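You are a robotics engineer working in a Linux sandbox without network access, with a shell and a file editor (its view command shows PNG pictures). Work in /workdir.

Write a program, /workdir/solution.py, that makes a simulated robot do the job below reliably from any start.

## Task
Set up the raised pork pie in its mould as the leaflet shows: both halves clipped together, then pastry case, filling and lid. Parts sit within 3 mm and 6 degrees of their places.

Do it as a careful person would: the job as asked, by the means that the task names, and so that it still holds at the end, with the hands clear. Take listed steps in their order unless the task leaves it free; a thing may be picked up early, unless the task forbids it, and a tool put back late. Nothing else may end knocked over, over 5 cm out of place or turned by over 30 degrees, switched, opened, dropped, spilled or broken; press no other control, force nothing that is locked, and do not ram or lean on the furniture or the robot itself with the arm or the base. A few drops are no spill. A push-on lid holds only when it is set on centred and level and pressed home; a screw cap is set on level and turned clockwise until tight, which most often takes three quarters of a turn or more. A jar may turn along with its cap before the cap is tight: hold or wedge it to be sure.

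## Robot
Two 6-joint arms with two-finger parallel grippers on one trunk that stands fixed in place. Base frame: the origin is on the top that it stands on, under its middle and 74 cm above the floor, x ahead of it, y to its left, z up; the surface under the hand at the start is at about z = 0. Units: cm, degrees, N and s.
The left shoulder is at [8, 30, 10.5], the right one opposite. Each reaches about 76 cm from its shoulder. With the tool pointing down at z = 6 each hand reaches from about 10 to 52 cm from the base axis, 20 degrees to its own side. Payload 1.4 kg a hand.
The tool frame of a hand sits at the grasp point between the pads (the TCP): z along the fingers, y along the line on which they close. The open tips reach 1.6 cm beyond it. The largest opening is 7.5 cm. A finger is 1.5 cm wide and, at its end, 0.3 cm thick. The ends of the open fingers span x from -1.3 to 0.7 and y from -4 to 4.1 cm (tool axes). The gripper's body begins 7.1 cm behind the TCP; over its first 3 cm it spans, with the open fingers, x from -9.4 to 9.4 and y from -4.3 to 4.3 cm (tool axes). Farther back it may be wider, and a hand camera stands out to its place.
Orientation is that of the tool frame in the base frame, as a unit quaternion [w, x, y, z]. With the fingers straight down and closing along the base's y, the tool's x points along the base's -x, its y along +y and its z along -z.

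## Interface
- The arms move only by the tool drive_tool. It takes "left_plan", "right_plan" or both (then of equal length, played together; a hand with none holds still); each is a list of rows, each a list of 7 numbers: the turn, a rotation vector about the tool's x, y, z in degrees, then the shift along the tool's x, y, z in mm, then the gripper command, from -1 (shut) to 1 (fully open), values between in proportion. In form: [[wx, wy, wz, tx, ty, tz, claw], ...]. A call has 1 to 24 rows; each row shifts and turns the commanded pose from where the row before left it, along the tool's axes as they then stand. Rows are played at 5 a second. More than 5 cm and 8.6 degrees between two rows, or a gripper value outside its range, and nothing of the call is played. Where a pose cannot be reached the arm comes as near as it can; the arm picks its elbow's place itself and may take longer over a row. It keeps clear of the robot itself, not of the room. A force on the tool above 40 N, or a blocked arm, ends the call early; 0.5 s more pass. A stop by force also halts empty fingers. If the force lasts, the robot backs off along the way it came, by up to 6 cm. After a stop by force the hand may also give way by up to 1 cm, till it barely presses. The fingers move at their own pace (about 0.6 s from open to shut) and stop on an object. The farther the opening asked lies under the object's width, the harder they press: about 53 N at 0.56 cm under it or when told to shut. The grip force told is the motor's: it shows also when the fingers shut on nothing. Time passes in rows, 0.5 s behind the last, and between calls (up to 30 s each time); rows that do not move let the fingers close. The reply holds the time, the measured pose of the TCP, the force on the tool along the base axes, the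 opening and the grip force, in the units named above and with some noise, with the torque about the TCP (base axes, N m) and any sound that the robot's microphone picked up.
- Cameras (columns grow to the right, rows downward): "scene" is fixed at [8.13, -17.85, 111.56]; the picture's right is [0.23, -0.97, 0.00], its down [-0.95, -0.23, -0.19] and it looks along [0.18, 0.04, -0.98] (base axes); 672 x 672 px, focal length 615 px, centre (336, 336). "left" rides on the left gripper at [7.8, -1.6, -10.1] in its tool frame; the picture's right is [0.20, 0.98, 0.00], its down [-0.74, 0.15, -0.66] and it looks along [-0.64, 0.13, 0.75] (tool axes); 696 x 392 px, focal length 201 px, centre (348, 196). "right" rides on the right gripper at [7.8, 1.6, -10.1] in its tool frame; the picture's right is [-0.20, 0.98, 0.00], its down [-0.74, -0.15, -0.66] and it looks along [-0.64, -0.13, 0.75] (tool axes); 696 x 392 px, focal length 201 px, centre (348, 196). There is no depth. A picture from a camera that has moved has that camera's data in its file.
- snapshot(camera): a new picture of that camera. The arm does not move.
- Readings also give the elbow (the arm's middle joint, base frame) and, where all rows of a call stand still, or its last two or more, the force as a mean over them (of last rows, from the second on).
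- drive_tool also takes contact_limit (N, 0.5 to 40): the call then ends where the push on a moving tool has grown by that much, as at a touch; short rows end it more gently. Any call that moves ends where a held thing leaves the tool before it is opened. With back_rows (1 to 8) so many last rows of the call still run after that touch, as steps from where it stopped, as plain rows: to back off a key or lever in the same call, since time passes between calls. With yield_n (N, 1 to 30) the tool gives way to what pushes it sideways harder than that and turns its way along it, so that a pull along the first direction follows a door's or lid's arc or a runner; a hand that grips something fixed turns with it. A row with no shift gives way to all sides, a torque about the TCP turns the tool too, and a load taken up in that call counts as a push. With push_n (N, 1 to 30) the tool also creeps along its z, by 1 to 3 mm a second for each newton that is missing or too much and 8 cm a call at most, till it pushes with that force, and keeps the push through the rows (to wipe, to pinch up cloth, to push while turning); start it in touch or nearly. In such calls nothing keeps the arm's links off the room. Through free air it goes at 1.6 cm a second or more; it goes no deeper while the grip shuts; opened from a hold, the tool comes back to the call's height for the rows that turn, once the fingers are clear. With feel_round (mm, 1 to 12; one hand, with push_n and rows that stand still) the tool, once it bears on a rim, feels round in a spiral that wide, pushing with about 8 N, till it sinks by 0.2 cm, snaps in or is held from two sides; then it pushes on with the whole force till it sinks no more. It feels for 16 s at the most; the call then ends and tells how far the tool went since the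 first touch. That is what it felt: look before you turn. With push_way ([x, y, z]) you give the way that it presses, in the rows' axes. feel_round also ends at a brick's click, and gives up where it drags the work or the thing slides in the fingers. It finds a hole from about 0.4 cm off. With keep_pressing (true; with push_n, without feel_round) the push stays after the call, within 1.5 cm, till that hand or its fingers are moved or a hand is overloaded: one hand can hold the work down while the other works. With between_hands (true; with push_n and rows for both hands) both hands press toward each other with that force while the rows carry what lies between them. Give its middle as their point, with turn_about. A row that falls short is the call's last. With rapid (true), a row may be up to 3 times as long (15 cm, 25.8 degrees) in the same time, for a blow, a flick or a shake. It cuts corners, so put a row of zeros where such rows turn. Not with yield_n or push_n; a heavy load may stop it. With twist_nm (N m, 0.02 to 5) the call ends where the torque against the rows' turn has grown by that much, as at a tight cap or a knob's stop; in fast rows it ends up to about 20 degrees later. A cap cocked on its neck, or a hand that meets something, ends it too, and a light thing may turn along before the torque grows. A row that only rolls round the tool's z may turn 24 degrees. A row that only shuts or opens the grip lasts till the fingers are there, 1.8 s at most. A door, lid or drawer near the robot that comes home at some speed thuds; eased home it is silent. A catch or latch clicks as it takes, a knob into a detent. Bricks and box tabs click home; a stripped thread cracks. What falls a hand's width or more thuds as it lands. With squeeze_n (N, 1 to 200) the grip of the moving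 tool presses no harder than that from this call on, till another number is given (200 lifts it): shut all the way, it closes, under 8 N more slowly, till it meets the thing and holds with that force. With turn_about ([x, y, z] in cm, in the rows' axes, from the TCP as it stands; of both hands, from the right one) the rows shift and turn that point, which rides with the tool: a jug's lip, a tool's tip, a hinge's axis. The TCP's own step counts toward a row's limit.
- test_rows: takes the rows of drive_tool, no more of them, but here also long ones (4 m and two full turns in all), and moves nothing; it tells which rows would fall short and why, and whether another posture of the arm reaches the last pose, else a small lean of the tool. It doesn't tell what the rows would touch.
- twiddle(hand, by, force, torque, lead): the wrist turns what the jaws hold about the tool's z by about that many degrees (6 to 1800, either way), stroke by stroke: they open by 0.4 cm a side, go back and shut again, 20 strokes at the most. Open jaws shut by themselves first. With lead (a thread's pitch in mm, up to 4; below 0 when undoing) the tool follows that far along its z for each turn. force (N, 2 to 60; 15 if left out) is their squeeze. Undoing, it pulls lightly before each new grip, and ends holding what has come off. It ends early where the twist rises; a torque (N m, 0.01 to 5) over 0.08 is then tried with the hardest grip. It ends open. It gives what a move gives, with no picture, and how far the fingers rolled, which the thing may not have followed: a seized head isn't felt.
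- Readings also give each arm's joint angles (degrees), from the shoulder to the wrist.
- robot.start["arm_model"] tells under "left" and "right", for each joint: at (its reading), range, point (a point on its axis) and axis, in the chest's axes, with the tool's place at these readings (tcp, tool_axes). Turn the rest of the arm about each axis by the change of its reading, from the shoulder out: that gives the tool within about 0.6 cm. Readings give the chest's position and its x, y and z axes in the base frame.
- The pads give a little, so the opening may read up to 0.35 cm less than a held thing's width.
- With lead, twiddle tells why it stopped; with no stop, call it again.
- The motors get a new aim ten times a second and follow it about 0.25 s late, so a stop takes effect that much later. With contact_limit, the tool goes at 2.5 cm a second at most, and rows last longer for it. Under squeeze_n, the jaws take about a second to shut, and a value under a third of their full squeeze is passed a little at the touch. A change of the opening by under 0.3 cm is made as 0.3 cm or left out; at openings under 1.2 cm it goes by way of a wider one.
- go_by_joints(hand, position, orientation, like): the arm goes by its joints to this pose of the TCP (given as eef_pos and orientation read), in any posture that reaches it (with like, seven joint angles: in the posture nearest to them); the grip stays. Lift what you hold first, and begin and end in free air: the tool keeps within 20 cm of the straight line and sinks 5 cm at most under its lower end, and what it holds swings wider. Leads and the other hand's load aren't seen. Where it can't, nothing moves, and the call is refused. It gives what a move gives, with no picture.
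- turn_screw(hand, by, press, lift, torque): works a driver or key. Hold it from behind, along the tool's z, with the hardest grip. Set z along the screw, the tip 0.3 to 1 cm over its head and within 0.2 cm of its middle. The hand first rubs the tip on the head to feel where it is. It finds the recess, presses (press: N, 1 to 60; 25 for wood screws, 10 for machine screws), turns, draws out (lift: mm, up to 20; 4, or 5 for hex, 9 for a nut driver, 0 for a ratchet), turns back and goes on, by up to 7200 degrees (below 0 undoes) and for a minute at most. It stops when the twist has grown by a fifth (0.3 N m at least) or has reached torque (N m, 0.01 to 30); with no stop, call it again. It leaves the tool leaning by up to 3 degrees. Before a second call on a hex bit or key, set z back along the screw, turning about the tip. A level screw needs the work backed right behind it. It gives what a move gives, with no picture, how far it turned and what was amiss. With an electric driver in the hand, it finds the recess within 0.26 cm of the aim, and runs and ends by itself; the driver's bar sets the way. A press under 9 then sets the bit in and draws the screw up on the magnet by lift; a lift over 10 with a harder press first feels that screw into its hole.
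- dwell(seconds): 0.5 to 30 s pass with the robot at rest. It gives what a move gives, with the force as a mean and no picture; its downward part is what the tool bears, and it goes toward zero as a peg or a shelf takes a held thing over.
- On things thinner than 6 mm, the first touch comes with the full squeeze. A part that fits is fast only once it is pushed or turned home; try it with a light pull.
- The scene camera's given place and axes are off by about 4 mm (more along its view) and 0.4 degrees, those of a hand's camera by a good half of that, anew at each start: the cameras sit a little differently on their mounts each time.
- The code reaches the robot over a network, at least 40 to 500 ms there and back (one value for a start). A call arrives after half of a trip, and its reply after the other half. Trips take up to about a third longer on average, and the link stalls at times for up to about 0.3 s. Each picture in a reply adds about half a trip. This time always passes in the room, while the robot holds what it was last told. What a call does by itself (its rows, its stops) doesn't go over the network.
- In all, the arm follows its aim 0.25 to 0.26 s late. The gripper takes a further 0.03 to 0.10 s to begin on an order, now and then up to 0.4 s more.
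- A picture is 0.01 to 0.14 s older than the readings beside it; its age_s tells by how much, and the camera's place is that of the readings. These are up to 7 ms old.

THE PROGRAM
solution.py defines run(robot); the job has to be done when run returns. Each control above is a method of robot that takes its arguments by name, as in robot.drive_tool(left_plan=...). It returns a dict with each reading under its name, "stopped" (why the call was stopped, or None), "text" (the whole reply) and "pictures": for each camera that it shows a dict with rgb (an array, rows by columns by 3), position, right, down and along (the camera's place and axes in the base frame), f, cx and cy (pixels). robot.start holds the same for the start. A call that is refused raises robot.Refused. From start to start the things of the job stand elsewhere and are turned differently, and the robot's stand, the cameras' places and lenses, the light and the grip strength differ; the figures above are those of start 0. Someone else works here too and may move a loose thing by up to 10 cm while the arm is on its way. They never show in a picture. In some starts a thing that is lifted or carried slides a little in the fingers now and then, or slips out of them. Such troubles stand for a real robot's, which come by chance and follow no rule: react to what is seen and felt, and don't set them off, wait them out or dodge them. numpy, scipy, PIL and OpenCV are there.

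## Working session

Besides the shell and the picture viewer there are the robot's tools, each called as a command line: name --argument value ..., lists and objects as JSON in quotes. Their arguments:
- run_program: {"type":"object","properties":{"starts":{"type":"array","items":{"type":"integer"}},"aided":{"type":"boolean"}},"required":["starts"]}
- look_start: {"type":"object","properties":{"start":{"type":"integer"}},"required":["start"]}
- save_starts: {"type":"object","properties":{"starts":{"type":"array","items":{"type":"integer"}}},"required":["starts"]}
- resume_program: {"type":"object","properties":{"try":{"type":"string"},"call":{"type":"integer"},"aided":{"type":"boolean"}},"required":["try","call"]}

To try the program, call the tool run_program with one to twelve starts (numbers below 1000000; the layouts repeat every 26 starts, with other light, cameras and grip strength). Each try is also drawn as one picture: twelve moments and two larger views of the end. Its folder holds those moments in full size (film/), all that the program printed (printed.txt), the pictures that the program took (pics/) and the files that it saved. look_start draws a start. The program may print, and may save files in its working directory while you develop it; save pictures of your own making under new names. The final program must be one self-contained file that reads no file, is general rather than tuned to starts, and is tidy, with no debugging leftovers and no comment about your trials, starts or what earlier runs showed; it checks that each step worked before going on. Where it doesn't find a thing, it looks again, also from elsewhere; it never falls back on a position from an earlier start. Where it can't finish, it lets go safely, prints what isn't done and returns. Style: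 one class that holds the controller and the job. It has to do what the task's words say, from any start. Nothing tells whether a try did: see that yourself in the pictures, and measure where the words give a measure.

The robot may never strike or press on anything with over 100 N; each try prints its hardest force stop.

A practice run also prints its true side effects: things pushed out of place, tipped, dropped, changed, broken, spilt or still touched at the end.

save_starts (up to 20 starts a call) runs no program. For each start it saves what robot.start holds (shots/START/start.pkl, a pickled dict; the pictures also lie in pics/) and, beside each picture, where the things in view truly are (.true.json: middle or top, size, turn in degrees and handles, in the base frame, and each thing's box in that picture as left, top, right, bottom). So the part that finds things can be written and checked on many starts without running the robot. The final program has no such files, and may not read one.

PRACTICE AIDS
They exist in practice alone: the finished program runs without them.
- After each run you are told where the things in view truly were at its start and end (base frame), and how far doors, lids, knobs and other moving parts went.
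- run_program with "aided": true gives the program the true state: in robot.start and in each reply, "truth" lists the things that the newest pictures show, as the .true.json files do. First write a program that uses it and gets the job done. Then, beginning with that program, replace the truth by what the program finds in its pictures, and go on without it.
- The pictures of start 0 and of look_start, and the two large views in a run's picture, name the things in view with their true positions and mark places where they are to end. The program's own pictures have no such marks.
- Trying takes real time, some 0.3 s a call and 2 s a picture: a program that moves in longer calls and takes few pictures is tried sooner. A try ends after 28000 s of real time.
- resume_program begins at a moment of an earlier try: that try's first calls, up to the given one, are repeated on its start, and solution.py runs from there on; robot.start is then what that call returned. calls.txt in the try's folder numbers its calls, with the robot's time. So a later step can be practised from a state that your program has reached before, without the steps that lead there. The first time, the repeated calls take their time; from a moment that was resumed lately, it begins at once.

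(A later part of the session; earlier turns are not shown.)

```bash
cd /workdir; cat src/e_move.py src/f_plan.py
```

```text
    # ------------------------------------------------------------ moving

    def play(self, hand, aims, **options):
        """Drives a hand through joint aims, a row for each."""
        claw = hand.opening / 3.75 - 1
        poses = [tool_at(hand.arm, aim) for aim in [hand.aim, *aims]]
        steps = [inv(before) @ after for before, after in zip(poses, poses[1:])]
        rows = [[*rotvec(step).tolist(), *(10 * step[:3, 3]).tolist(), claw] for step in steps]
        for first in range(0, len(rows), 24):
            try:
                reply = self.robot.drive_tool(**{hand.side + '_plan': rows[first:first + 24]},
                                              **options)
            except self.robot.Refused as refusal:
                raise Setback(f'a move was refused: {refusal}') from None
            hand.aim = aims[min(first + 24, len(aims)) - 1]
            for each in self.hands:
                self.take_readings(each, reply)
            if reply['stopped']:
                hand.aim = hand.read - hand.sag
                raise Setback(f'a move was stopped: {reply["stopped"]}')

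    def arrive(self, hand, aims, target, way, free):
        """Plays aims that bring joints to a target; in free air, notes how far off they stop."""
        steps, last = [], hand.aim
        for aim in aims + [aims[-1], aims[-1], aims[-1] - 0.5 * way * FRICTION]:
            distance, angle = apart(tool_at(hand.arm, last), tool_at(hand.arm, aim))
            steps += list(np.linspace(last, aim, 2 + int(max(distance / 4.4, angle / 7.6)))[1:])
            last = aim
        self.play(hand, steps)
        if free:
            sag = hand.sag + 0.7 * (np.abs(way) > 0.95) * (hand.read - target)
            hand.sag = np.clip(sag, hand.usual_sag - 0.7, hand.usual_sag + 0.7)

    def glide(self, hand, *goals, pace=2.5, free=True):
        """Moves the tool through poses at about `pace` cm a row, leading each joint's friction."""
        aims, start = [], hand.pose
        for goal in goals:
            turn = joints_for(hand.arm, goal) - joints_for(hand.arm, start)
            distance, angle = apart(start, goal)
            shares = eased(max(distance, max(angle, *np.abs(turn)) / 1.9), pace,
                           1.15 if pace < 1.5 else 1.6)
            way = np.tanh(turn / 0.4)
            for pose in poses_between(hand.arm, start, goal, shares):
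                target = joints_for(hand.arm, pose) - hand.offset
                aims.append(target - hand.sag + way * FRICTION)
            start = goal
        self.arrive(hand, aims, target, way, free)

    @staticmethod
    def key_points(hand, pose):
        """Where it matters with the tool at this pose: the held part's foot, or the fingertips."""
        if not hand.part:
            return apply(pose, [(1.5, 0, 1), (-2.5, 0, 1), (0, 2, 1), (0, -2, 1), (0, 0, -5)])
        long, wide, _ = hand.part.kind.mesh.size / 2
        points = [(long, 0, 0), (-long, 0, 0), (0, wide, 0), (0, -wide, 0), (0, 0, 6)]
        return apply(pose @ hand.hold, hand.part.kind.mesh.middle * (1, 1, 0) + points)

    def misses(self, hand, pose, goal, tolerance):
        """Errors of the key points, in tolerances; these are given as (level, height)."""
        errors = self.key_points(hand, goal) - self.key_points(hand, pose)
        return errors * np.outer((1, 1, 1, 1, 0.3), 1 / np.array(tolerance)[[0, 0, 1]])

    def joint_effects(self, hand, pose, tolerance=(1, 1)):
        """What a degree of each joint does to the key points, in tolerances."""
        joints = joints_for(hand.arm, pose)
        return 10 * np.stack([self.misses(hand, pose, tool_at(hand.arm, joints + 0.1 * one), tolerance)
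                              for one in np.eye(6)], axis=-1)

    def best_turn(self, hand, goal, tolerance, choices):
        """The turn of the first choice of joints that comes close to the goal, else of the last."""
        misses = self.misses(hand, hand.pose, goal, tolerance).ravel()
        effects = self.joint_effects(hand, hand.pose, tolerance).reshape(-1, 6)
        for joints in map(list, choices):
            turn = np.zeros(6)
            turn[joints] = np.linalg.lstsq(effects[:, joints], misses, rcond=None)[0]
            if norm((misses - effects @ turn).reshape(-1, 3)).max() < 0.6:
                break
        return turn

    def nudge(self, hand, turn, away=UP, free=True):
        """Turns some joints a little. Each comes in from the side that lies `away` from harm."""
        clearing = away @ self.joint_effects(hand, hand.pose)[:4].mean(0)
        way = np.where(clearing > 0.03, -1, 1) * (np.abs(turn) > 0.08)
        back = np.minimum(turn * way, 0) - RUN_UP - FRICTION
        start = np.where((way != 0) & (turn * way < RUN_UP), hand.read + way * back - hand.sag, hand.aim)
        end = np.where(way != 0, hand.read + turn + way * FRICTION - hand.sag, hand.aim)
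        aims = [*np.linspace(hand.aim, start, 3)[1:],
                *np.linspace(start, end, 3 + int(np.abs(end - start).max() / 0.6))]
        self.arrive(hand, aims, hand.read + turn, way, free)

    def settle(self, hand, goal, tolerance, away=UP):
        """Brings the tool to a near pose by the readings, with as few joints as will do."""
        choices = sorted((joints for size in range(1, 7)
                          for joints in itertools.combinations(range(6), size)),
                         key=lambda joints: sum((3, 2, 2.5, 1, 1, 0.5)[i] for i in joints))
        for _ in range(3):
            if norm(self.misses(hand, hand.pose, goal, tolerance)).max() < 1:
                return
            self.nudge(hand, self.best_turn(hand, goal, tolerance, choices), away)

    def short_of(self, hand, goal, step, joints):
        """The pose from which these joints alone shift the key points by `step` to the goal."""
        turn = np.zeros(6)
        effects = self.joint_effects(hand, goal)[:4].mean(0)
        turn[joints] = np.linalg.lstsq(effects[:, joints], step, rcond=0.1)[0]
        return tool_at(hand.arm, joints_for(hand.arm, goal) - turn)

    def dip(self, hand, depth):
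        """Lowers the tool by the shoulder alone, which keeps it from straying sideways."""
        turn = self.best_turn(hand, shift(z=-depth) @ hand.pose, (1, 0.02), [SHOULDER])
        self.nudge(hand, turn, free=False)

    def set_fingers(self, hand, opening, rows=2, **options):
        hand.opening = min(opening, 7.5)
        self.play(hand, [hand.aim] * rows, **options)

    # ------------------------------------------------------------ keeping clear

    def obstacles(self, hand, leave_out=()):
        """Points on everything that this hand has to keep clear of."""
        clouds = [apply(part.pose, part.kind.points) for part in self.standing(leave_out)]
        clouds += [apply(self.board, BOARD_POINTS), POLE_POINTS]
        for each in self.hands:
            clouds.append(each.arm.foot + FOOT_POINTS)
            if each is not hand:
                *links, tool = links_at(each.arm, each.read + each.offset)
                clouds += [apply(link, LINK_POINTS) for link in links[:2]]
                clouds.append(apply(tool @ shift(x=-1, z=-26), LINK_POINTS * (1.8, 1, 1)))
        return np.vstack(clouds)

    def clearance(self, hand, tool, opening, obstacles):
        """The least gap between the hand and the obstacles, the top and the leaflet behind."""
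        low, high = hand_boxes(opening)
        corners = apply(tool, np.vstack([np.where(pick, low, high)
                                         for pick in itertools.product((0, 1), repeat=3)]))
        along, behind, height = apply(inv(self.board), corners).T
        to_leaflet = (17.2 + 0.36 * height - behind)[np.abs(along) < 28].min(initial=3)
        upper, fore, *_ = links_at(hand.arm, joints_for(hand.arm, tool))
        to_arm = box_gap(low, high, apply(inv(tool) @ upper, LINK_POINTS * (0.7, 0.7, 0.6)))
        return min(box_gap(low, high, apply(inv(tool), obstacles)), to_leaflet, to_arm,
                   (height - self.ground(corners)).min(), norm(fore[:2, 3]) - 9)

    def load_clearance(self, mesh, pose, obstacles):
        """The least gap between a carried part and the obstacles or the top."""
        corners = apply(pose, mesh.corners)
        low, high = mesh.corners.min(0, keepdims=True), mesh.corners.max(0, keepdims=True)
        return min(box_gap(low, high, apply(inv(pose), obstacles)),
                   (corners[:, 2] - self.ground(corners)).min())

    def travel(self, hand, goal):
        """Goes to a pose over the lowest way that is clear."""
        obstacles, arm = self.obstacles(hand), hand.arm

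        def raised(pose, height, radius=None):
            pose = shift(z=max(0, height - pose[2, 3])) @ pose
            if radius:
                pose[:2, 3] = arm.foot[:2] + radius * unit((pose[:3, 3] - arm.foot)[:2])
            return within_reach(arm, pose)

        def is_clear(pose):
            return (slack(arm, pose) >= 0
                    and self.clearance(hand, pose, max(hand.width, hand.opening), obstacles) > 1.2
                    and (not hand.part or self.load_clearance(
                        hand.part.kind.mesh, pose @ hand.hold, obstacles) > 1.2))

        lowest = min(hand.pose[2, 3], goal[2, 3]) if hand.part else 12.5
        for height, radius in itertools.product(np.arange(lowest, 26, 1.5), (None, 27)):
            way = [raised(hand.pose, height), raised(goal, height)]
            if radius:
                way[1:1] = raised(hand.pose, height, radius), raised(goal, height, radius)
            if all(is_clear(pose) for start, end in zip(way, way[1:]) for pose in poses_between(
                    arm, start, end, np.linspace(0, 1, 3 + int(np.dot(apart(start, end), (0.5, 0.12)))))):
                way = [hand.pose, *way, goal]
                stops = [end for start, end in zip(way, way[1:]) if sum(apart(start, end)) > 0.1]
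                if stops:
                    self.glide(hand, *stops, pace=2 if hand.part else 3.5)
                    hand.usual_sag = hand.sag
                return
        raise Setback('there is no clear way')

    def park(self, hand):
        """Swings an arm aside, out of the scene camera's view of the board."""
        bearing = math.copysign(100, hand.arm.foot[1])
        goal = frame(hand.arm.foot, (0, 0, bearing)) @ shift(x=27, z=6) @ POINTING_DOWN
        if apart(hand.pose, goal)[0] > 5:
            self.travel(hand, goal)

    # ------------------------------------------------------------ planning

    def placed(self, sort):
        return [part for part in self.parts if part.kind is sort and part.placed]

    def mould(self):
        """The middle of the two halves, on the base."""
        first, second = (inv(self.base.pose) @ half.pose for half in self.placed(HALF))
        turns = [(heading(half) + 90) % 180 - 90 for half in (first, second)]
        middle = (first[:2, 3] + second[:2, 3]) / 2
        return self.base.pose @ frame((*middle, PLATE), (0, 0, np.mean(turns)))

    def seats(self, part):
        """The poses at which a part may end, given the parts that are already in place."""
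        sort = part.kind
        others = [other for other in self.placed(sort) if other is not part]
        if sort is HALF and others:
            return [levelled(others[0].pose, self.base.pose[2, 3] + PLATE) @ spin(z=180)]
        middle, out = {
            HALF.name: lambda: (self.base.pose @ shift(z=PLATE), np.eye(4)),
            CLIP.name: lambda: (self.mould(), shift(x=CLIP_OUT)),
            CASE.name: lambda: (self.mould(), shift(z=BOSS)),
            FILLING.name: lambda: (self.placed(CASE)[0].pose, shift(z=0.5)),
            LID.name: lambda: (self.placed(CASE)[0].pose, shift(z=5.6 - LID.mouth)),
        }[sort.name]()
        seats = [levelled(middle, middle[2, 3]) @ spin(z=turn) @ out for turn in (0, 180)]
        return [seat for seat in seats if all(apart(seat, other.pose)[0] > 3 for other in others)]

    @staticmethod
    def strain(hand, poses, margin):
        """A cost for working near the joints' limits; infinite within the margin of one."""
        least = math.inf
        for pose in poses:
            least = min(least, slack(hand.arm, pose))
            if least < margin:
                return math.inf
        return 25 / (least + 1)

    def seat_strain(self, hand, sort, hold, seat, margin=5):
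        heights = (sort.mouth + 0.8, sort.drop)
        return self.strain(hand, (shift(z=up) @ seat @ inv(hold) for up in heights), margin)

    @staticmethod
    def backed_off(tool, distance):
        """The tool lifted along the faces of its fingers."""
        way = unit(np.array([0, 0, 1]) - tool[2, 1] * tool[:3, 1])
        return frame(distance * way) @ tool

    def takes(self, pose, grips, margin=5, rolls=(0, -7, 7, -14, 14)):
        """The reachable ways to take hold of a part at this pose, the best first."""
        takes = []
        for hand, grip in itertools.product(self.hands, grips):
            for roll in rolls:
                on_part = grip.pose @ frame((0, 0, 1), (roll, 0, 0)) @ shift(z=-1)
                tool = pose @ on_part
                cost = self.strain(hand, (tool, self.backed_off(tool, 2.5)), margin)
                if cost < math.inf:
                    cost += grip.cost + (roll / 3) ** 2
                    takes.append(Record(hand=hand, grip=grip, on_part=on_part, cost=cost))
                    break
        return sorted(takes, key=lambda take: take.cost)

    def has_room(self, hand, tool, opening, obstacles, gap=0.3):
        return all(self.clearance(hand, self.backed_off(tool, up), opening, obstacles) > gap
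                   for up in (0, 2.5))

    def ways_to_seat(self, part, pose, margin=5, **choice):
        """The takes from which the part can go straight to a seat, the best first."""
        sort, seats, ways = part.kind, self.seats(part), []
        for take in self.takes(pose, sort.grips, margin, **choice):
            for seat in seats:
                hold = inv(take.grip.pose)
                cost = take.cost + self.seat_strain(take.hand, sort, hold, seat, margin)
                if cost < math.inf:
                    ways.append(Record(**{**vars(take), 'cost': cost, 'seat': seat}))
        return sorted(ways, key=lambda way: way.cost)

    def free_spots(self, part, obstacles):
        """Places on the board where the part can stand for a while, the roomiest first."""
        spots = apply(self.board, [(x, y, BOARD_TOP) for x in range(-24, 25, 3)
                                   for y in range(-12, 13, 3)])
        upright = obstacles[(obstacles[:, 2] > BOARD_TOP + 0.2) & (obstacles[:, 2] < 12), :2]
        room = np.array([norm(upright - spot[:2]).min() for spot in spots])
        return [spots[i] for i in np.argsort(-room) if room[i] > part.kind.mesh.size[1] / 2 + 1.5]

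    def stopovers(self, part, hand, hold, opening):
        """Poses to put a held part down at so that it can then be taken to its seat."""
        sort, obstacles = part.kind, self.obstacles(hand, [part])
        upright = obstacles[obstacles[:, 2] > BOARD_TOP + 0.2]
        low, high = sort.mesh.corners.min(0, keepdims=True), sort.mesh.corners.max(0, keepdims=True)
        foot = sort.mesh.middle * (1, 1, 0)
        on_its_side = abs(hold[1, 2]) > 0.8
        for spot, yaw in itertools.product(self.free_spots(part, obstacles), range(0, 360, 20)):
            rest = frame(spot, (0, 0, yaw)) @ frame(-foot)
            release = rest
            if on_its_side:
                release = rest @ spin(x=sort.topple)
                release[2, 3] += BOARD_TOP - apply(release, sort.mesh.corners)[:, 2].min()
            tool = release @ inv(hold)
            if (self.strain(hand, (tool, shift(z=2) @ tool), 7) < math.inf
                    and self.ground(apply(rest, sort.mesh.corners * (1.15, 1.3, 1))).all()
                    and box_gap(low, high, apply(inv(rest), upright)) > 1.5
                    and self.has_room(hand, tool, opening, obstacles, 0.5)):
                yield rest, release

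    def is_roomy(self, take, pose, obstacles):
        return self.has_room(take.hand, pose @ take.on_part, take.grip.opening,
                             obstacles[take.hand.side])

    def straight_way(self, part, pose, obstacles, **choice):
        """The best take from which a part at this pose can go straight to a seat, or None."""
        sort = part.kind
        for way in self.ways_to_seat(part, pose, **choice):
            tool = shift(z=sort.drop) @ way.seat @ way.grip.pose
            if self.is_roomy(way, pose, obstacles) and self.clearance(
                    way.hand, tool, sort.width + 0.8, obstacles[way.hand.side]) > 0.05:
                return way
        return None

    def good_stopover(self, part, hand, hold, opening):
        """A pose to let the held part go at, from which it can be taken to its seat; or None."""
        obstacles = {each.side: self.obstacles(each, [part]) for each in self.hands}
        for rest, release in self.stopovers(part, hand, hold, opening):
            if self.straight_way(part, rest, obstacles, margin=8, rolls=(0,)):
                return release
        return None

    def choose_take(self, part):
        """How to take a part: for its seat if that can be, else for a stopover."""
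        sort = part.kind
        obstacles = {hand.side: self.obstacles(hand, [part]) for hand in self.hands}
        lying = tilt(part.pose) > 55 and sort.lying_grips
        way = None if lying else self.straight_way(part, part.pose, obstacles)
        if way:
            return way
        for take in self.takes(part.pose, sort.lying_grips if lying else sort.grips):
            if self.is_roomy(take, part.pose, obstacles) and self.good_stopover(
                    part, take.hand, inv(take.grip.pose), take.grip.opening) is not None:
                take.seat = None
                return take
        raise Setback(f'the {sort.name} cannot be reached')
```

```bash
cd /workdir; cat src/g_job.py; cat dev/harness.py; cat tools/log.sh tools/ed.py
```

```text
    # ------------------------------------------------------------ handling

    def pick(self, part):
        """Takes a part and lifts it; gives the take that was used."""
        take = self.choose_take(part)
        for _ in range(4):
            hand = take.hand
            for other in self.hands:
                if other is not hand:
                    self.park(other)
            hand.opening = 7.5
            hover = within_reach(hand.arm, self.backed_off(part.pose @ take.on_part, 6))
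            self.travel(hand, hover)
            self.inspect(hand, part)
            take = self.choose_take(part)
            gap, angle = apart(hover, self.backed_off(part.pose @ take.on_part, 6))
            if take.hand is hand and gap < 3.5 and angle < 35:
                break
        else:
            raise Setback(f'the {part.kind.name} keeps moving')
        hand.opening = take.grip.opening
        for height in (3, 0):
            goal = within_reach(hand.arm, self.backed_off(part.pose @ take.on_part, height), 0)
            self.glide(hand, goal, pace=1.2)
            before = part.pose
            self.look(hand, ([part], FLAT if is_flat(part.pose) else CLOSE))
            if part.support < SURE or apart(before, part.pose)[0] > 1:
                raise Setback(f'the {part.kind.name} is not where it was')
        self.settle(hand, part.pose @ take.on_part, (0.2, 0.2))
        self.look(hand, ([part], FLAT if is_flat(part.pose) else CLOSE))
        self.close_on(hand, part, take.grip)
        self.glide(hand, within_reach(hand.arm, self.backed_off(hand.pose, 3), 0), pace=0.8)
        self.look(hand)
        return take

    def close_on(self, hand, part, grip):
        """Shuts the fingers, which centre the part between them, and checks their width."""
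        sort = part.kind
        off = inv(hand.pose) @ part.pose @ grip.pose
        self.set_fingers(hand, 0, rows=8, squeeze_n=sort.squeeze)
        width = sort.width if any(grip is one for one in sort.grips) else sort.mesh.size[2]
        if not -0.2 * width - 0.15 < hand.width - width < 0.45:
            raise Setback(f'the fingers missed the {sort.name}')
        hand.part, hand.hold_score, hand.held_width = part, 0, hand.width
        hand.hold = hand.grasp = (frame(off[:3, 3] * (1, 0, 1), rotvec(off) * (0, 1, 0))
                                  @ inv(grip.pose))

    def let_go(self, hand, extra=1.2):
        """Opens the fingers a little round the part."""
        hand.part.pose = hand.pose @ hand.hold
        self.set_fingers(hand, max(hand.width, hand.part.kind.width) + extra, rows=3)
        hand.part = None

    def line_up(self, hand, goal, tolerance, away=UP):
        """Steers the tool to the pose that `goal` gives, looking after each move."""
        for _ in range(6):
            miss = norm(self.misses(hand, hand.pose, goal(), tolerance)).max()
            if miss < 1:
                return
            if norm(self.misses(hand, hand.pose, goal(), (0.5, 0.5))).max() > 1:
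                self.glide(hand, goal(), pace=0.8)
            else:
                self.settle(hand, goal(), tolerance, away)
            self.watch_mould(hand)
        if miss > 3:
            raise Setback(f'the {hand.part.kind.name} cannot be lined up')

    def height_over(self, hand, goal):
        """How far the held part's foot is above where it would be with the tool at the goal."""
        return (self.key_points(hand, hand.pose) - self.key_points(hand, goal))[:4, 2].mean()

    def put_aside(self, hand):
        """Puts the held part down on the board, to be taken in another way."""
        part = hand.part
        release = self.good_stopover(part, hand, hand.hold, hand.width + 1.2)
        if release is None:
            raise Setback(f'there is no room for the {part.kind.name}')
        self.travel(hand, within_reach(hand.arm, shift(z=2) @ release @ inv(hand.hold)))
        self.look(hand)
        self.line_up(hand, lambda: shift(z=0.5) @ release @ inv(hand.hold), (0.4, 0.15))
        self.dip(hand, self.height_over(hand, release @ inv(hand.hold)) + 0.05)
        self.let_go(hand)
        if tilt(release) > 5:
            self.glide(hand, hand.pose @ shift(z=-3.5), pace=0.5)
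            part.pose = levelled(release, BOARD_TOP)
        self.glide(hand, within_reach(hand.arm, shift(z=3.5) @ hand.pose), pace=1)

    def slide_in(self, hand, tool):
        """Feels for the plate beside a half's place, then swings the half in by the wrist."""
        outward = (tool() @ hand.hold)[:3, 1]
        self.line_up(hand, lambda: self.short_of(hand, tool(z=0.6), -0.7 * outward, WRIST),
                     (0.25, 0.15), outward + UP)
        self.dip(hand, self.height_over(hand, tool()) + 0.25)
        floor = self.height_over(hand, tool())
        self.dip(hand, -0.2)
        for press in (0.05, 0.15, 0.25):
            goal = tool(y=-press - 0.1 * len(self.placed(HALF)), z=floor + 0.2)
            self.nudge(hand, self.best_turn(hand, goal, (0.1, 0.5), [WRIST]), outward, free=False)
            self.watch_mould(hand)
            flanges = apply(inv(tool() @ hand.hold) @ hand.pose @ hand.hold, [(6, 0, 0), (-6, 0, 0)])
            if flanges[:, 1].max() < 0.13 and abs(flanges[:, 0].mean()) < 0.2:
                break
        self.dip(hand, max(0.1, self.height_over(hand, tool(z=floor)) + 0.05))

    def lower_in(self, hand, tool):
        """Finds the mouth of the held part's place with a short dip, then takes it down."""
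        sort = hand.part.kind
        out, probe = 0.2 * (sort is CLIP), sort.mouth - 0.6
        for x, y in ((0, 0), (0, 0), (0.12, 0), (-0.12, 0), (0, 0.1), (0, -0.1)):
            self.line_up(hand, lambda: self.short_of(hand, tool(out + x, y, sort.mouth), -0.45 * UP,
                                                     SHOULDER), (sort.leeway, 0.2))
            self.dip(hand, self.height_over(hand, tool(z=probe)))
            self.watch_mould(hand)
            if self.height_over(hand, tool(z=probe)) < 0.3:
                break
            self.dip(hand, -0.7)
            self.watch_mould(hand)
        else:
            raise Setback(f'the {sort.name} does not go in')
        for height in np.linspace(probe, sort.drop, 1 + round((probe - sort.drop) / 1.8))[1:]:
            self.glide(hand, tool(z=height), pace=0.4, free=False)
            self.watch_mould(hand)
            if self.height_over(hand, tool(z=height)) > 0.5:
                raise Setback(f'the {sort.name} sticks on its way down')

    def seat(self, hand, planned):
        """Puts the held part in its place."""
        part, sort = hand.part, hand.part.kind

        def seat():
            return min(self.seats(part), key=lambda seat: apart(seat, planned)[1])

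        def tool(x=0.0, y=0.0, z=0.0):
            return seat() @ shift(x, y, z) @ inv(hand.hold)

        above = tool(y=0.7, z=6.4) if sort is HALF else tool(z=sort.mouth + 1.5)
        self.travel(hand, within_reach(hand.arm, above))
        self.watch_mould(hand, WIDE)
        if sort is HALF:
            self.slide_in(hand, tool)
        else:
            self.lower_in(hand, tool)
        self.let_go(hand)
        part.pose = levelled(part.pose, seat()[2, 3])
        self.glide(hand, within_reach(hand.arm, self.backed_off(hand.pose, 4), 0), pace=1)
        part.placed = True
        self.look(hand, ([self.base], FLAT), ([part], FLAT))

    # ------------------------------------------------------------ the steps

    def survey(self):
        for hand in self.hands:
            self.park(hand)
        self.take_stock(self.scene_view())

    def step(self):
        """Does the next thing that is to be done; gives False when there is none."""
        for hand in self.hands:
            if hand.part:
                self.put_aside(hand)
        self.survey()
        part = next((part for part in self.parts if not part.placed), None)
        if part is None:
            return False
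        if part.pose is None or self.base.pose is None:
            raise Setback(f'the {part.kind.name} is not in sight')
        take = self.pick(part)
        if take.seat is not None:
            self.seat(take.hand, take.seat)
        return True

    def back_off(self):
        """Lifts the hands clear after a setback."""
        for hand in self.hands:
            if hand.part and hand.width < hand.held_width - 0.15:
                hand.part.pose, hand.part = None, None
            if not hand.part and hand.opening == 0:
                self.set_fingers(hand, hand.width + 1.2)
            if hand.pose[2, 3] < 14:
                lifted = self.backed_off(hand.pose, 6 if hand.part else 4)
                self.glide(hand, within_reach(hand.arm, lifted, 0), pace=0.8)

    def run(self):
        self.scene_view()
        setbacks = 0
        while setbacks < 3:
            try:
                if not self.step():
                    return
            except Setback as setback:
                print(f'Setback: {setback}.')
                setbacks += 1
                self.back_off()


def run(robot):
    PieMaker(robot).run()
"""dev only: records replies, logs what the controller does, saves overlays."""
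import pickle,traceback,time,os,zlib
from dbg import *
import pie
class Rec:
    def __init__(s,robot):s.r=robot;s.start=robot.start;s.Refused=robot.Refused;s.calls=[];s.truth=robot.start.get('truth');s.last=robot.start
    def __getattr__(s,n):
        def f(**k):
            r=getattr(s.r,n)(**k);s.calls.append((n,k,r));s.truth=r.get('truth') or s.truth
            if 'clock' in r:s.last=r
            return r
        return f
class Replay:
    class Refused(Exception):pass
    def __init__(s,path):s.start,s.log=pickle.load(open(path,'rb'));s.i=0
    def __getattr__(s,n):
        def f(**k):
            if s.i>=len(s.log):raise SystemExit('end of log')
            m,k0,r=s.log[s.i];s.i+=1
            if m!=n or k.get('camera')!=k0.get('camera'):raise SystemExit(f'diverged at {s.i}')
            return r
        return f
def f6(T):return '[%.2f %.2f %.2f|%.1f %.1f %.1f]'%(*T[:3,3],*rotvec(T))
def nm(p):return p.kind.name.split()[1]
class Dev(pie.PieMaker):
    def __init__(s,robot,out='.'):
        s.out=out;s.f=open(out+'/dev.log','w');s.depth=0;s.n=0;s.states=[];os.makedirs(out+'/ov',exist_ok=True);super().__init__(robot)
    def say(s,*a):print('%3d'%len(s.robot.calls),' '*s.depth,*a,file=s.f,flush=True)
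    def save(s,v,items,text):
        k=len(s.robot.calls);cv2.imwrite(f'{s.out}/ov/{k:03d}.jpg',draw(v,items,2,None,f'{k} {text}')[...,::-1],[1,92])
    def look(s,hand,*stages):
        before=hand.pose;s.view=None;watched=[p for ps,_ in stages for p in ps];g=hand.part and hand.grasp
        try:return super().look(hand,*stages)
        finally:
            v=s.view;t=f'look {hand.side[0]} fix {norm(hand.pose[:3,3]-before[:3,3]):.2f} brd {s.bs:.2f}';T=s.robot.truth
            def err(kind,pose):
                e=T and vs_truth(s,pie.Record(kind=kind,pose=pose),T)
                return ' e(%.1f %.1f %.1f %.0f %d/%d)'%(*e[0],e[1],*e[2]) if e else ''
            items=[(BOARD,s.board,(0,255,255))]+[(p.kind.mesh,p.pose) for p in watched if p.pose is not None]
            if hand.part:
                t+=f' held {hand.hold_score:.2f} at {f6(inv(s.base.pose)@hand.pose@hand.hold)}{err(hand.part.kind,hand.pose@hand.hold)} Fz{hand.force[2]}';items.append((hand.part.kind.mesh,hand.pose@hand.hold,(0,0,255)))
                if hand.grasp is not g:t+=' SLID'+f6(hand.grasp@inv(g))
            for p in watched:
                if p.pose is None:continue
                q=inv(s.base.pose if p.placed else s.board)@p.pose
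                t+=f' {nm(p)} {getattr(p,"support",0):.2f}/{getattr(p,"shown",0):.1f}[%.2f %.2f %.1f]'%(*q[:2,3],heading(q))+(err(p.kind,p.pose) if not hand.part and p is watched[-1] else '')
            s.say(t)
            if v is not None:s.save(v,items,'')
            s.states.append(dict(call=len(s.robot.calls),side=hand.side,cam=hand.pose@hand.mount,tool=hand.pose,width=hand.width,board=s.board,held=hand.part and (nm(hand.part),hand.pose@hand.hold),grasp=g,parts=[(nm(p),p.pose,p.placed) for p in s.standing()]))
    def snapshot(s,c):s.view=super().snapshot(c);return s.view
    bs=0
    def register(s,*a,**k):r=super().register(*a,**k);s.bs=r.support;return r
    def inspect(s,hand,part):
        r=super().inspect(hand,part);e=s.robot.truth and vs_truth(s,part,s.robot.truth)
        s.say('inspect',nm(part),'%.2f'%r.rating,f6(inv(s.board)@part.pose),'e(%.1f %.1f %.1f %.0f %d/%d)'%(*e[0],e[1],*e[2]) if e else '');s.save(s.view,[(BOARD,s.board,(0,255,255)),(part.kind.mesh,part.pose)],'inspect');return r
    def take_stock(s,v):
        super().take_stock(v);t=[]
        for p in [s.base]+s.parts:
            if p.placed:continue
            e=p.pose is not None and s.robot.truth and vs_truth(s,p,s.robot.truth)
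            if p.pose is None:t.append(nm(p)+' MISSING')
            elif e and (norm(e[0])>.8 or abs(e[1])>8 or abs(e[2][0]-e[2][1])>9):t.append(f'{nm(p)} off {e}')
        s.say('stock',*t);s.save(v,[(BOARD,s.board,(0,255,255))]+[(p.kind.mesh,p.pose) for p in s.standing()],'stock')
    def choose_take(s,part):
        t=super().choose_take(part);s.say('take',nm(part),t.hand.side,'%.1f'%t.cost,f6(t.on_part@POINTING_DOWN),'aside' if t.seat is None else '',joints_for(t.hand.arm,part.pose@t.on_part).round());return t
    def nudge(s,hand,turn,*a,**k):
        r=hand.read;super().nudge(hand,turn,*a,**k);s.say(' nudge',' '.join('J%d %.2f(%+.2f)'%(i+1,turn[i],hand.read[i]-r[i]-turn[i]) for i in range(6) if turn[i] or abs(hand.read[i]-r[i])>.15))
    def glide(s,hand,*goals,**k):
        super().glide(hand,*goals,**k);s.say(' glide',hand.side[0],len(goals),goals[-1][:3,3].round(),'miss',hand.pose[:3,3]-goals[-1][:3,3])
    def set_fingers(s,hand,o,*a,**k):
        super().set_fingers(hand,o,*a,**k);s.say('fingers',round(o,2),'->',hand.width,s.robot.last[hand.side+'_grasp_force'],'N')
    def back_off(s):
        import sys;s.say('SETBACK',sys.exc_info()[1]);super().back_off()
    def play(s,hand,aims,**k):
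        super().play(hand,aims,**k)
        for line in s.robot.last['text'].split('\n'):
            if any(w in line.lower() for w in('sound','heard','microphone','short','click','thud')):s.say('!!',line[:200])
def go(robot,out='.',main=None):
    r=Rec(robot);m=Dev(r,out)
    try:main(m) if main else m.run()
    except Exception as e:
        m.say(traceback.format_exc());print('FAILED',repr(e)[:300])
    finally:
        if not isinstance(robot,Replay):pickle.dump((r.start,r.calls),open(out+'/calls.pkl','wb'))
        pickle.dump(m.states,open(out+'/states.pkl','wb'))
#!/bin/sh
# log.sh run from to : compact log
awk -v a=${2:-0} -v b=${3:-99999} '$1>=a && $1<=b' runs/$1*/dev.log | grep -v "${SKIP:-glide\|nudge}" | sed 's/look \([rl]\) fix/\1/; s/ brd//; s/  */ /g; s/-0\.0\([] |)]\)/0\1/g; s/0\.0\([] |)]\)/0\1/g;s/\([^0-9]\)0\./\1./g' | cut -c1-${W:-200}
def sub(f,a,b,n=1):
    s=open(f).read();assert s.count(a)>=1,(f,a);open(f,'w').write(s.replace(a,b) if n==0 else s.replace(a,b,n))
def between(f,a,b,new):
    s=open(f).read();i=s.index(a);j=s.index(b,i) if b else len(s);open(f,'w').write(s[:i]+new+s[j:])
A,B,C,D,E,F,G=['/workdir/src/'+n+'.py' for n in 'a_geometry b_shapes c_vision d_see e_move f_plan g_job'.split()];H='/workdir/dev/harness.py'
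```

View /workdir/start0/pics/000_scene.png

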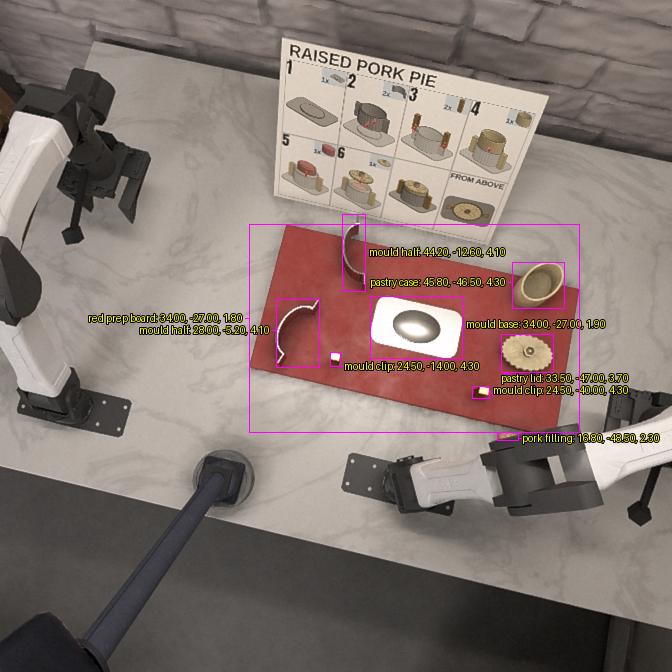

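```bash
cd /workdir; tools/log.sh 019 0 400 | tail -60; ls runs/019_start4 runs/019_start4/ov | head -80 | tr '\n' ' '
```

```text
 87 r .03 .88 held .23 at [-6.46 .05 5.83|0 1.8 -178.7] e(.3 -.1 -.2 0 1/2) Fz0 base .81/.7[-.07 .07 -.1] half .41/.5[-.03 .02 2.0] half .57/.2[-.07 .07 -179.2]
 91 r .04 .88 held .24 at [-6.38 -.17 6.12|-.2 2.3 -179.1] e(.2 0 -.1 -0 2/3) Fz-.9 base .82/.7[-.10 .09 0] half .45/.6[-.02 .02 2.1] half .59/.2[-.07 .07 -179.2]
 93 r .03 .87 held .23 at [-6.36 -.07 6.01|.2 -1.9 179.2] e(.2 -.1 -.1 0 1/2) Fz-.1 base .81/.7[-.07 .07 0] half .41/.5[-.02 .02 2.1] half .61/.2[-.07 .07 -179.2]
 95 r .14 .87 held .25 at [-6.21 -.19 4.71|.1 1.8 178.7] e(.1 -.1 -.1 -0 1/0) Fz-.6 base .80/.7[-.16 .07 .1] half .47/.5[-.02 .04 2.1] half .36/.2[-.08 .05 -178.9]
 97 r .07 .88 held .25 at [-6.32 -.32 3.06|-.2 -1.1 -178.4] e(.2 -.1 -.1 -0 1/0) Fz-.8 base .76/.7[-.09 .06 .1] half .58/.3[-.03 .04 2.0] half .28/.1[-.08 .05 -178.9]
 99 r .07 .88 held .24 at [-6.29 -.33 1.60|-.1 -.7 -178.5] e(.1 -.1 -.1 -0 0/1) Fz-.5 base .77/.7[-.06 .07 .2] half .59/.2[-.03 .04 2.0] half .11/.0[-.08 .05 -178.9]
101 r .04 .90 held .23 at [-6.34 -.33 .18|-.1 -.4 -178.6] e(.1 -.1 -.1 -0 0/1) Fz0 base .73/.6[-.05 .07 .2] half .67/.1[-.03 .04 2.0] half .37/.1[-.08 .05 -178.9]
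102 fingers 2.4 -> 2.43 .1 N
104 r .08 .87 base .80/.6[-.04 .03 .2] clip .53/1.0[-6.33 -.32 -178.4] e(.1 -.1 0 -0 0/0)
107 stock
107 take clip right 2.8 [-.61 .00 5.38|0 -10 0] [-40. -7. 123. 58. 8. 53.]
110 r .72 .88
110 inspect clip .51 [13.01 -9.56 1.50|0 0 -3.4] e(-.1 0 0 -3 0/0)
110 take clip right 2.8 [-.61 .00 5.38|0 -10 0] [-40. -8. 124. 58. 8. 53.]
112 r .06 .85 clip .45/1.0[13.07 -9.59 -3.6] e(-.1 -.1 0 -4 0/0)
114 r .11 .85 clip .45/1.0[13.05 -9.58 -1.4] e(-.1 0 0 -1 0/0)
116 r .02 .84 clip .44/1.0[13.08 -9.59 -1.6] e(-.1 -.1 0 -2 0/0)
117 fingers 0 -> 1.14 60.2 N
118 SETBACK a move was stopped: stopped in row 11 (right hand): the held thing left the tool; the commanded pose is now the measured one
119 fingers 1.2 -> 1.2 .1 N
123 stock
123 take clip right 2.8 [-.61 .00 5.38|0 -10 0] [-40. -8. 124. 58. 8. 54.]
126 r .17 .87
126 inspect clip .46 [12.96 -9.64 1.50|0 0 -7.6] e(0 0 0 -5 0/0)
126 take clip right 2.8 [-.61 .00 5.38|0 -10 0] [-40. -8. 124. 59. 8. 57.]
128 r .06 .87 clip .49/1.0[13.01 -9.66 -6.0] e(-.1 0 0 -3 0/0)
130 r .10 .86 clip .48/1.0[13.04 -9.66 -5.1] e(-.1 0 0 -2 0/0)
131 r .01 .85 clip .46/1.0[13.05 -9.66 -4.4] e(-.1 -.1 0 -1 0/0)
132 fingers 0 -> 1.13 59.7 N
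134 r .08 .85 held .26 at [13.05 -9.63 3.07|-.5 -.1 -6.3] e(0 0 0 -0 0/0) Fz-.6
136 r .37 .85 held .28 at [6.04 .65 7.05|-.2 -.5 2.1] e(0 0 .1 1 1/1) Fz-1.4 base .61/.4[-.04 -.02 -.3] half .39/.5[-.01 .04 2.2] half .36/.5[-.09 .04 -178.8]
138 r .13 .87 held .29 at [6.26 .17 5.81|.3 -.5 2.2] e(.1 0 0 0 1/1) Fz-.5 base .66/.4[-.03 -.03 -.1] half .49/.5[.01 .03 2.4] half .39/.5[-.11 .04 -178.5]
142 r .09 .88 held .29 at [6.36 .37 5.99|.8 -.8 .9] e(.1 0 0 1 1/2) Fz-.8 base .67/.4[-.04 -.00 -.2] half .46/.5[.02 .03 2.5] half .42/.5[-.12 .04 -178.2]
144 r .06 .88 held .26 at [6.34 .17 4.86|-1.4 -.1 .8] e(.1 0 .1 1 1/1) Fz-.3 base .68/.4[.00 .02 -.2] half .50/.5[.03 .03 2.4] half .45/.5[-.13 .03 -178.0]
146 r .19 .87 held .26 at [6.29 .30 3.38|-.1 -.3 1.7] e(.1 -.1 0 1 0/1) Fz.2 base .72/.3[.02 .02 0] half .45/.5[.03 .03 2.5] half .41/.5[-.12 .02 -178.2]
148 r .03 .88 held .15 at [6.98 .40 2.62|.5 -12.2 2.2] e(.1 -.5 .6 0 12/1) Fz-.7 SLID[.16 -.00 -.36|.1 -12.0 0] base .70/.3[.08 .03 -.1] half .45/.5[.05 .03 2.6] half .41/.5[-.14 .02 -178.1]
148 SETBACK the mould clip sticks on its way down
153 r .62 .87 held .23 at [-24.38 10.02 2.03|4.1 3.8 -129.7] e(-.3 .4 .4 0 5/12) Fz-.4 SLID[-.06 -.01 -.04|.6 4.0 -.1]
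155 r .19 .85 held .24 at [-23.91 9.17 .51|5.3 1.9 -129.7] e(-.3 .3 .4 0 5/9) Fz2.6 SLID[-.06 .01 -.03|-.1 4.0 .1] base .85/.2[-.00 -.11 0] half .00/.0[.05 .03 2.6] half .00/.0[-.14 .02 -178.1]
157 fingers 2.4 -> 2.43 .1 N
162 stock clip off (array([-.61, .56, .5 ]), .24104528635106703, (4, 0))
162 take clip right 4.8 [-.78 .00 5.30|0 0 0] [ 38. 34. 73. 73. 4. -102.]
166 r .18 .86
166 inspect clip .54 [-23.60 9.43 1.50|0 0 -131.5] e(-.1 .1 0 -2 0/0)
166 take clip right 5.0 [-.78 .00 5.30|0 0 0] [ 35. 35. 71. 74. . -103.]
168 r .21 .82 clip .54/1.0[-23.58 9.41 -131.2] e(-.1 .1 0 -1 0/0)
170 r .05 .84 clip .51/1.0[-23.62 9.37 -131.0] e(-.1 .1 0 -1 0/0)
174 r .05 .84 clip .49/1.0[-23.65 9.34 -130.8] e(-.2 .1 0 -1 0/0)
175 fingers 0 -> 1.13 59.9 N
177 r .05 .87 held .24 at [-23.67 9.47 2.96|.1 -.3 -131.3] e(-.1 .2 0 -0 0/1) Fz-1.2
181 r .55 .86 held .23 at [5.54 -.32 6.95|0 0 2.1] e(.1 -.1 .1 0 0/1) Fz.4 base .74/.6[.04 .01 .1] half .50/.7[.02 .02 2.2] half .42/.6[-.11 .05 -178.3]
183 r .04 .86 held .22 at [6.24 .18 5.91|.5 -.3 1.8] e(.1 -.1 0 -0 1/1) Fz-.1 base .70/.5[.06 .02 .1] half .50/.6[.01 .03 2.1] half .41/.6[-.11 .06 -178.4]
185 r .04 .85 held .22 at [6.46 .40 5.90|.9 -.6 1.9] e(.2 -.1 .1 -0 1/2) Fz.6 base .71/.5[.06 .02 0] half .52/.6[.01 .03 2.0] half .44/.6[-.11 .07 -178.3]
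189 r .03 .87 held .24 at [6.30 .22 5.95|.1 -.2 -1.4] e(.1 -.1 .1 -0 0/1) Fz.6 base .69/.5[.05 .02 .1] half .59/.5[.01 .03 2.0] half .44/.6[-.11 .08 -178.4]
191 r .04 .86 held .24 at [6.30 .29 5.93|.2 -.2 -2.5] e(.1 -.1 .1 -0 0/1) Fz-.9 base .67/.5[.05 .01 .2] half .56/.5[.01 .03 2.0] half .41/.6[-.11 .08 -178.3]
193 r .03 .88 held .25 at [6.26 .15 5.07|-1.5 .4 -2.8] e(.1 -.2 0 0 1/1) Fz1.0 base .65/.5[.08 .01 .2] half .60/.5[-.00 .03 1.8] half .46/.6[-.10 .08 -178.2]
195 r .03 .88 held .22 at [6.18 .18 3.52|-.3 .1 1.7] e(.1 0 0 -0 0/0) Fz.8 base .69/.5[.01 .03 .1] half .52/.5[-.01 .04 1.7] half .45/.6[-.10 .07 -178.2]
197 r .02 .89 held .15 at [6.17 .28 2.07|.2 0 1.7] e(.3 0 .1 -0 0/1) Fz-.5 base .65/.4[.00 .08 0] half .49/.5[-.02 .04 1.5] half .44/.6[-.10 .06 -178.4]
199 r .00 .89 held .15 at [6.15 .18 .47|.1 0 1.3] e(.2 0 .1 0 0/1) Fz-.2 base .65/.4[.00 .08 0] half .49/.5[-.02 .04 1.5] half .44/.6[-.10 .06 -178.4]
199 SETBACK the mould clip is not in the fingers
runs/019_start4: calls.pkl calls.txt dev.log film film.png ov pics printed.txt solution.py states.pkl  runs/019_start4/ov: 006.jpg 009.jpg 011.jpg 013.jpg 015.jpg 018.jpg 021.jpg 023.jpg 027.jpg 031.jpg 034.jpg 037.jpg 039.jpg 041.jpg 042.jpg 045.jpg 049.jpg 051.jpg 053.jpg 057.jpg 059.jpg 063.jpg 066.jpg 069.jpg 071.jpg 073.jpg 076.jpg 079.jpg 083.jpg 085.jpg 087.jpg 091.jpg 093.jpg 095.jpg 097.jpg 099.jpg 101.jpg 104.jpg 107.jpg 110.jpg 112.jpg 114.jpg 116.jpg 123.jpg 126.jpg 128.jpg 130.jpg 131.jpg 134.jpg 136.jpg 138.jpg 142.jpg 144.jpg 146.jpg 148.jpg 153.jpg 155.jpg 162.jpg 166.jpg 168.jpg 170.jpg 174.jpg 177.jpg 181.jpg 183.jpg 185.jpg 189.jpg 
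```

```bash
cd /workdir; cat tools/crop.py tools/zoom.py | head -40; python3 -c "
import cv2,numpy as np
ims=[cv2.imread(f'runs/019_start4/ov/{k}.jpg') for k in ('195','197','199','104')]
print(ims[0].shape)
ims=[i[60:560,400:1000] for i in ims]
cv2.imwrite('/tmp/a.png',np.vstack([np.hstack(ims[:2]),np.hstack(ims[2:])]))"
```

```text
import sys
from PIL import Image, ImageDraw
# out cols size  file:x0,y0,x1,y1 ...
out=sys.argv[1];cols=int(sys.argv[2]);W=int(sys.argv[3]);items=sys.argv[4:]
cs=[]
for it in items:
    f,b=it.split(':');b=[int(x) for x in b.split(',')]
    im=Image.open(f).convert('RGB').crop(b);s=W/im.width
    c=im.resize((W,int(im.height*s)),Image.BICUBIC);ImageDraw.Draw(c).text((5,5),f.split('/')[-1],fill=(255,255,0),font_size=16);cs.append(c)
H=max(c.height for c in cs)
S=Image.new('RGB',(W*cols,H*((len(cs)+cols-1)//cols)))
for i,c in enumerate(cs): S.paste(c,((i%cols)*W,(i//cols)*H))
S.save(out)
import sys,numpy as np,cv2
from PIL import Image,ImageDraw
# out cols width gamma file:x0,y0,x1,y1 ...
out=sys.argv[1];cols=int(sys.argv[2]);W=int(sys.argv[3]);g=float(sys.argv[4]);cs=[]
for it in sys.argv[5:]:
    f,b=it.split(':');b=[int(x) for x in b.split(',')]
    im=Image.open(f).convert('RGB').crop(b);im=Image.fromarray((255*(np.asarray(im)/255.)**g).astype(np.uint8));s=W/im.width
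    c=im.resize((W,int(im.height*s)),Image.BICUBIC);ImageDraw.Draw(c).text((5,5),f.split('/')[-1],fill=(255,255,0),font_size=16);cs.append(c)
H=max(c.height for c in cs);S=Image.new('RGB',(W*cols,H*((len(cs)+cols-1)//cols)))
for i,c in enumerate(cs): S.paste(c,((i%cols)*W,(i//cols)*H))
S.save(out)
(784, 1392, 3)
```

View /tmp/a.png

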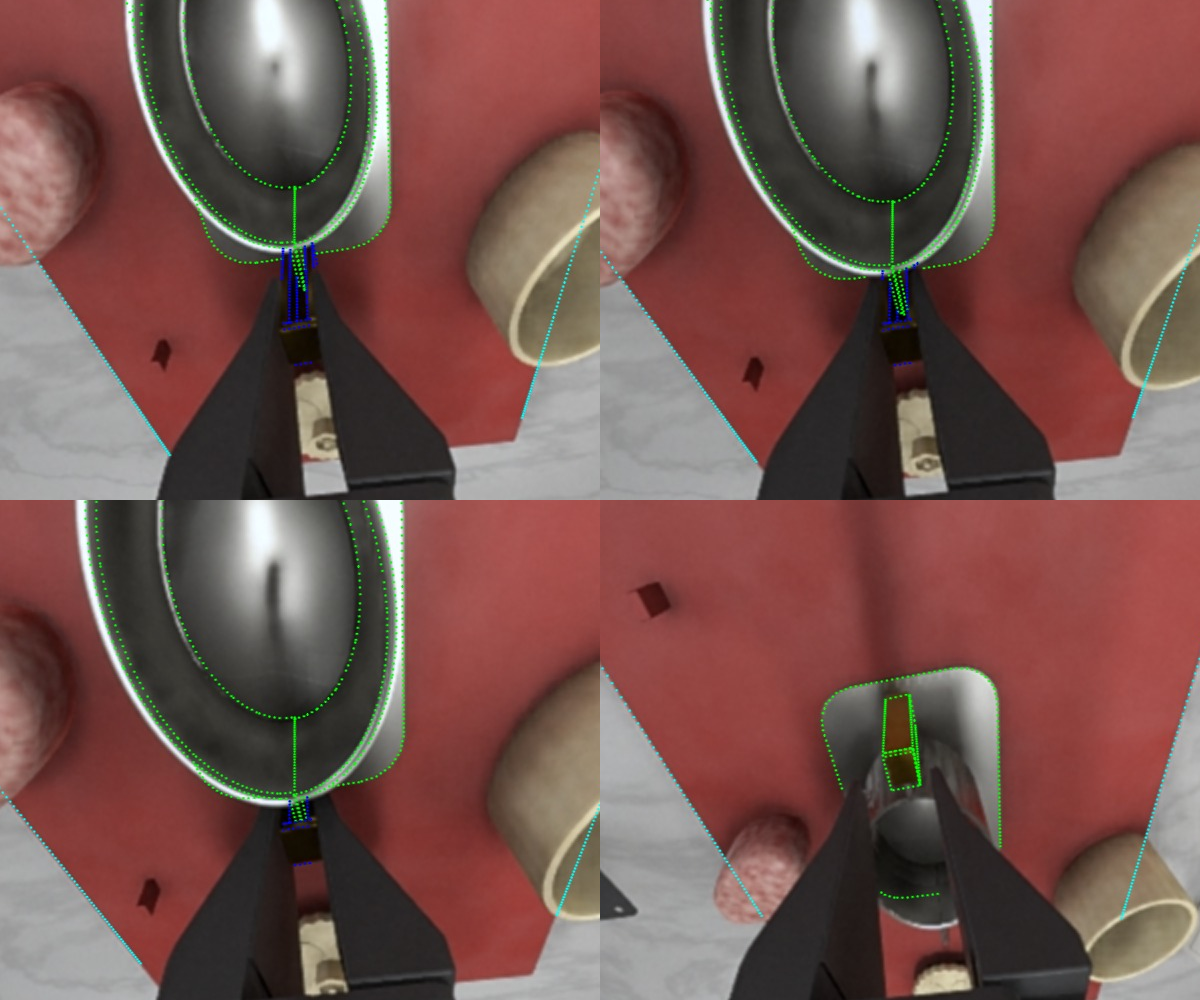

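```bash
cd /workdir; cat dev/dbg.py | head -60; sed -n 1,40p dev/t_scene.py; cat runs/019_start4/printed.txt | head -20; cat shots/4/pics/000_scene.true.json | head -c 1500
```

```text
from pie import *
from PIL import Image
np.set_printoptions(precision=2,suppress=True,linewidth=200)
def draw(v,items,sc=2,box=None,text=''):
    im=cv2.resize(np.clip(v.image,0,255).astype(np.uint8),None,fx=sc,fy=sc,interpolation=cv2.INTER_CUBIC)
    for m,T,*col in items:
        P,D=outline(v,m,T,2.5);P=apply(T,P);P=P[in_sight(v,P,[(a,b) for a,b,*_ in items if b is not T])]
        for q in (pixels_of(v,apply(inv(v.pose),P))+.5)*sc-.5:
            cv2.circle(im,(int(round(q[0]*16)),int(round(q[1]*16))),10 if sc<4 else 18,col[0] if col else (0,255,0),-1,cv2.LINE_AA,4)
    if box is not None: im=np.ascontiguousarray(im[int(box[1]*sc):int(box[3]*sc),int(box[0]*sc):int(box[2]*sc)])
    if text:cv2.putText(im,text,(4,18),0,.6,(0,0,0),4);cv2.putText(im,text,(4,18),0,.6,(255,255,0),1)
    return im
def sheet(ims,cols,out):
    H=max(i.shape[0] for i in ims);W=max(i.shape[1] for i in ims)
    S=np.zeros((H*((len(ims)+cols-1)//cols),W*cols,3),np.uint8)
    for k,i in enumerate(ims):S[k//cols*H:k//cols*H+i.shape[0],k%cols*W:k%cols*W+i.shape[1]]=i
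    Image.fromarray(S).save(out)
def vs_truth(m,part,things):
    """position error (cm, board-relative), yaw error, (tilt, true tilt)"""
    b=[t for t in things if 'board' in t['name']]
    A=frame((*b[0]['centre'][:2],0),(0,0,b[0]['yaw']))@inv(m.board) if b else np.eye(4)
    P=A@part.pose;mid=part.kind.mesh.middle.copy()
    if part.kind is LID:mid[2]=1.4
    c=apply(P,mid);ts=[t for t in things if t['name']==part.kind.name]
    if not ts:return None
    t=min(ts,key=lambda t:norm(c-t['centre']));per=360 if part.kind in(HALF,CLIP) and t['tilt']<60 else 180
    return c-t['centre'],(heading(P)-t['yaw']+per/2)%per-per/2,(round(tilt(P)),t['tilt'])
import sys,pickle,json,time
from dbg import *
class Fake:
    def __init__(s,st):s.start=st
    def snapshot(s,camera):return s.start
for s in map(int,sys.argv[1:]):
    st=pickle.load(open(f'../shots/{s}/start.pkl','rb'));th=json.load(open(f'../shots/{s}/pics/000_scene.true.json'))['things']
    m=PieMaker(Fake(st));t=time.time()
    try:v=m.scene_view()
    except Setback as e:print(s,e);continue
    m.take_stock(v);out=[];good=[]
    for p in [m.base]+m.parts:
        n=p.kind.name.split()[1]
        if p.pose is None:out.append(n+' MISSING');continue
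        m.focus(v,[p]);r=rated_fit(v,p.kind,p.pose,RESTING,.3).rating;e=vs_truth(m,p,th);good.append('%.2f'%r)
        if e and (norm(e[0])>.9 or abs(e[1])>8 or abs(e[2][0]-e[2][1])>9):out.append(f'{n} {e[0]} {e[1]:.0f} {e[2]} r{r:.2f}')
    print(s,'%.0fs'%(time.time()-t),' '.join(good),'|','; '.join(out),flush=True)
    q=pixels_of(v,apply(inv(v.pose)@m.board,oblong(-38,38,-22,18,0)));lo=np.maximum(q.min(0),0);hi=q.max(0)
    im=draw(v,[(BOARD,m.board,(0,255,255))]+[(p.kind.mesh,p.pose) for p in m.standing()],2,(*lo,*hi),str(s));cv2.imwrite(f'/tmp/sc_{s}.png',im[...,::-1])
Setback: a move was stopped: stopped in row 11 (right hand): the held thing left the tool; the commanded pose is now the measured one.
Setback: the mould clip sticks on its way down.
Setback: the mould clip is not in the fingers.
{"time_s": 0.0, "things": [{"name": "mould half", "centre": [23.5, -9.3, 4.1], "size": [13.2, 3.3, 5.2], "yaw": 1.0, "tilt": 0, "foot_top_z": [1.5, 6.7], "box": [269, 327, 296, 410]}, {"name": "mould half", "centre": [44.3, -23.1, 4.1], "size": [13.2, 3.3, 5.2], "yaw": -96.0, "tilt": 0, "foot_top_z": [1.5, 6.7], "box": [336, 249, 411, 286]}, {"name": "mould clip", "centre": [24.5, -19.0, 4.3], "size": [1.6, 1.2, 5.6], "yaw": -90.0, "tilt": 0, "foot_top_z": [1.5, 7.1], "box": [333, 361, 343, 376]}, {"name": "mould clip", "centre": [24.5, -45.0, 4.3], "size": [1.6, 1.2, 5.6], "yaw": -90.0, "tilt": 0, "foot_top_z": [1.5, 7.1], "box": [483, 380, 501, 395]}, {"name": "pastry case", "centre": [45.4, -40.5, 4.3], "size": [8.8, 6.0, 5.6], "yaw": -109.0, "tilt": 0, "foot_top_z": [1.5, 7.1], "box": [447, 246, 501, 292]}, {"name": "pork filling", "centre": [23.6, -33.6, 3.6], "size": [7.4, 4.6, 4.1], "yaw": -139.0, "tilt": 0, "foot_top_z": [1.5, 5.6], "box": [405, 364, 441, 406]}, {"name":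 "pastry lid", "centre": [33.5, -52.0, 3.7], "size": [9.2, 6.4, 2.8], "yaw": -90.0, "tilt": 0, "foot_top_z": [2.3, 5.1], "box": [507, 325, 561, 362]}, {"name": "mould base", "centre": [34.0, -32.0, 1.9], "size": [16.0, 9.0, 0.7], "yaw": -90.0, "tilt": 0, "foot_top_z": [1.5, 2.2], "box": [371, 301, 464, 358]}, {"name": "red prep board", "centre": [34.0, -32.0, 1.8], "size": [56.0, 28.0, 3.5], "yaw": -90.0, "tilt": 0, "foot_top_z": [0.0, 3.5], "box": [249, 240, 578, 425]}]}
```

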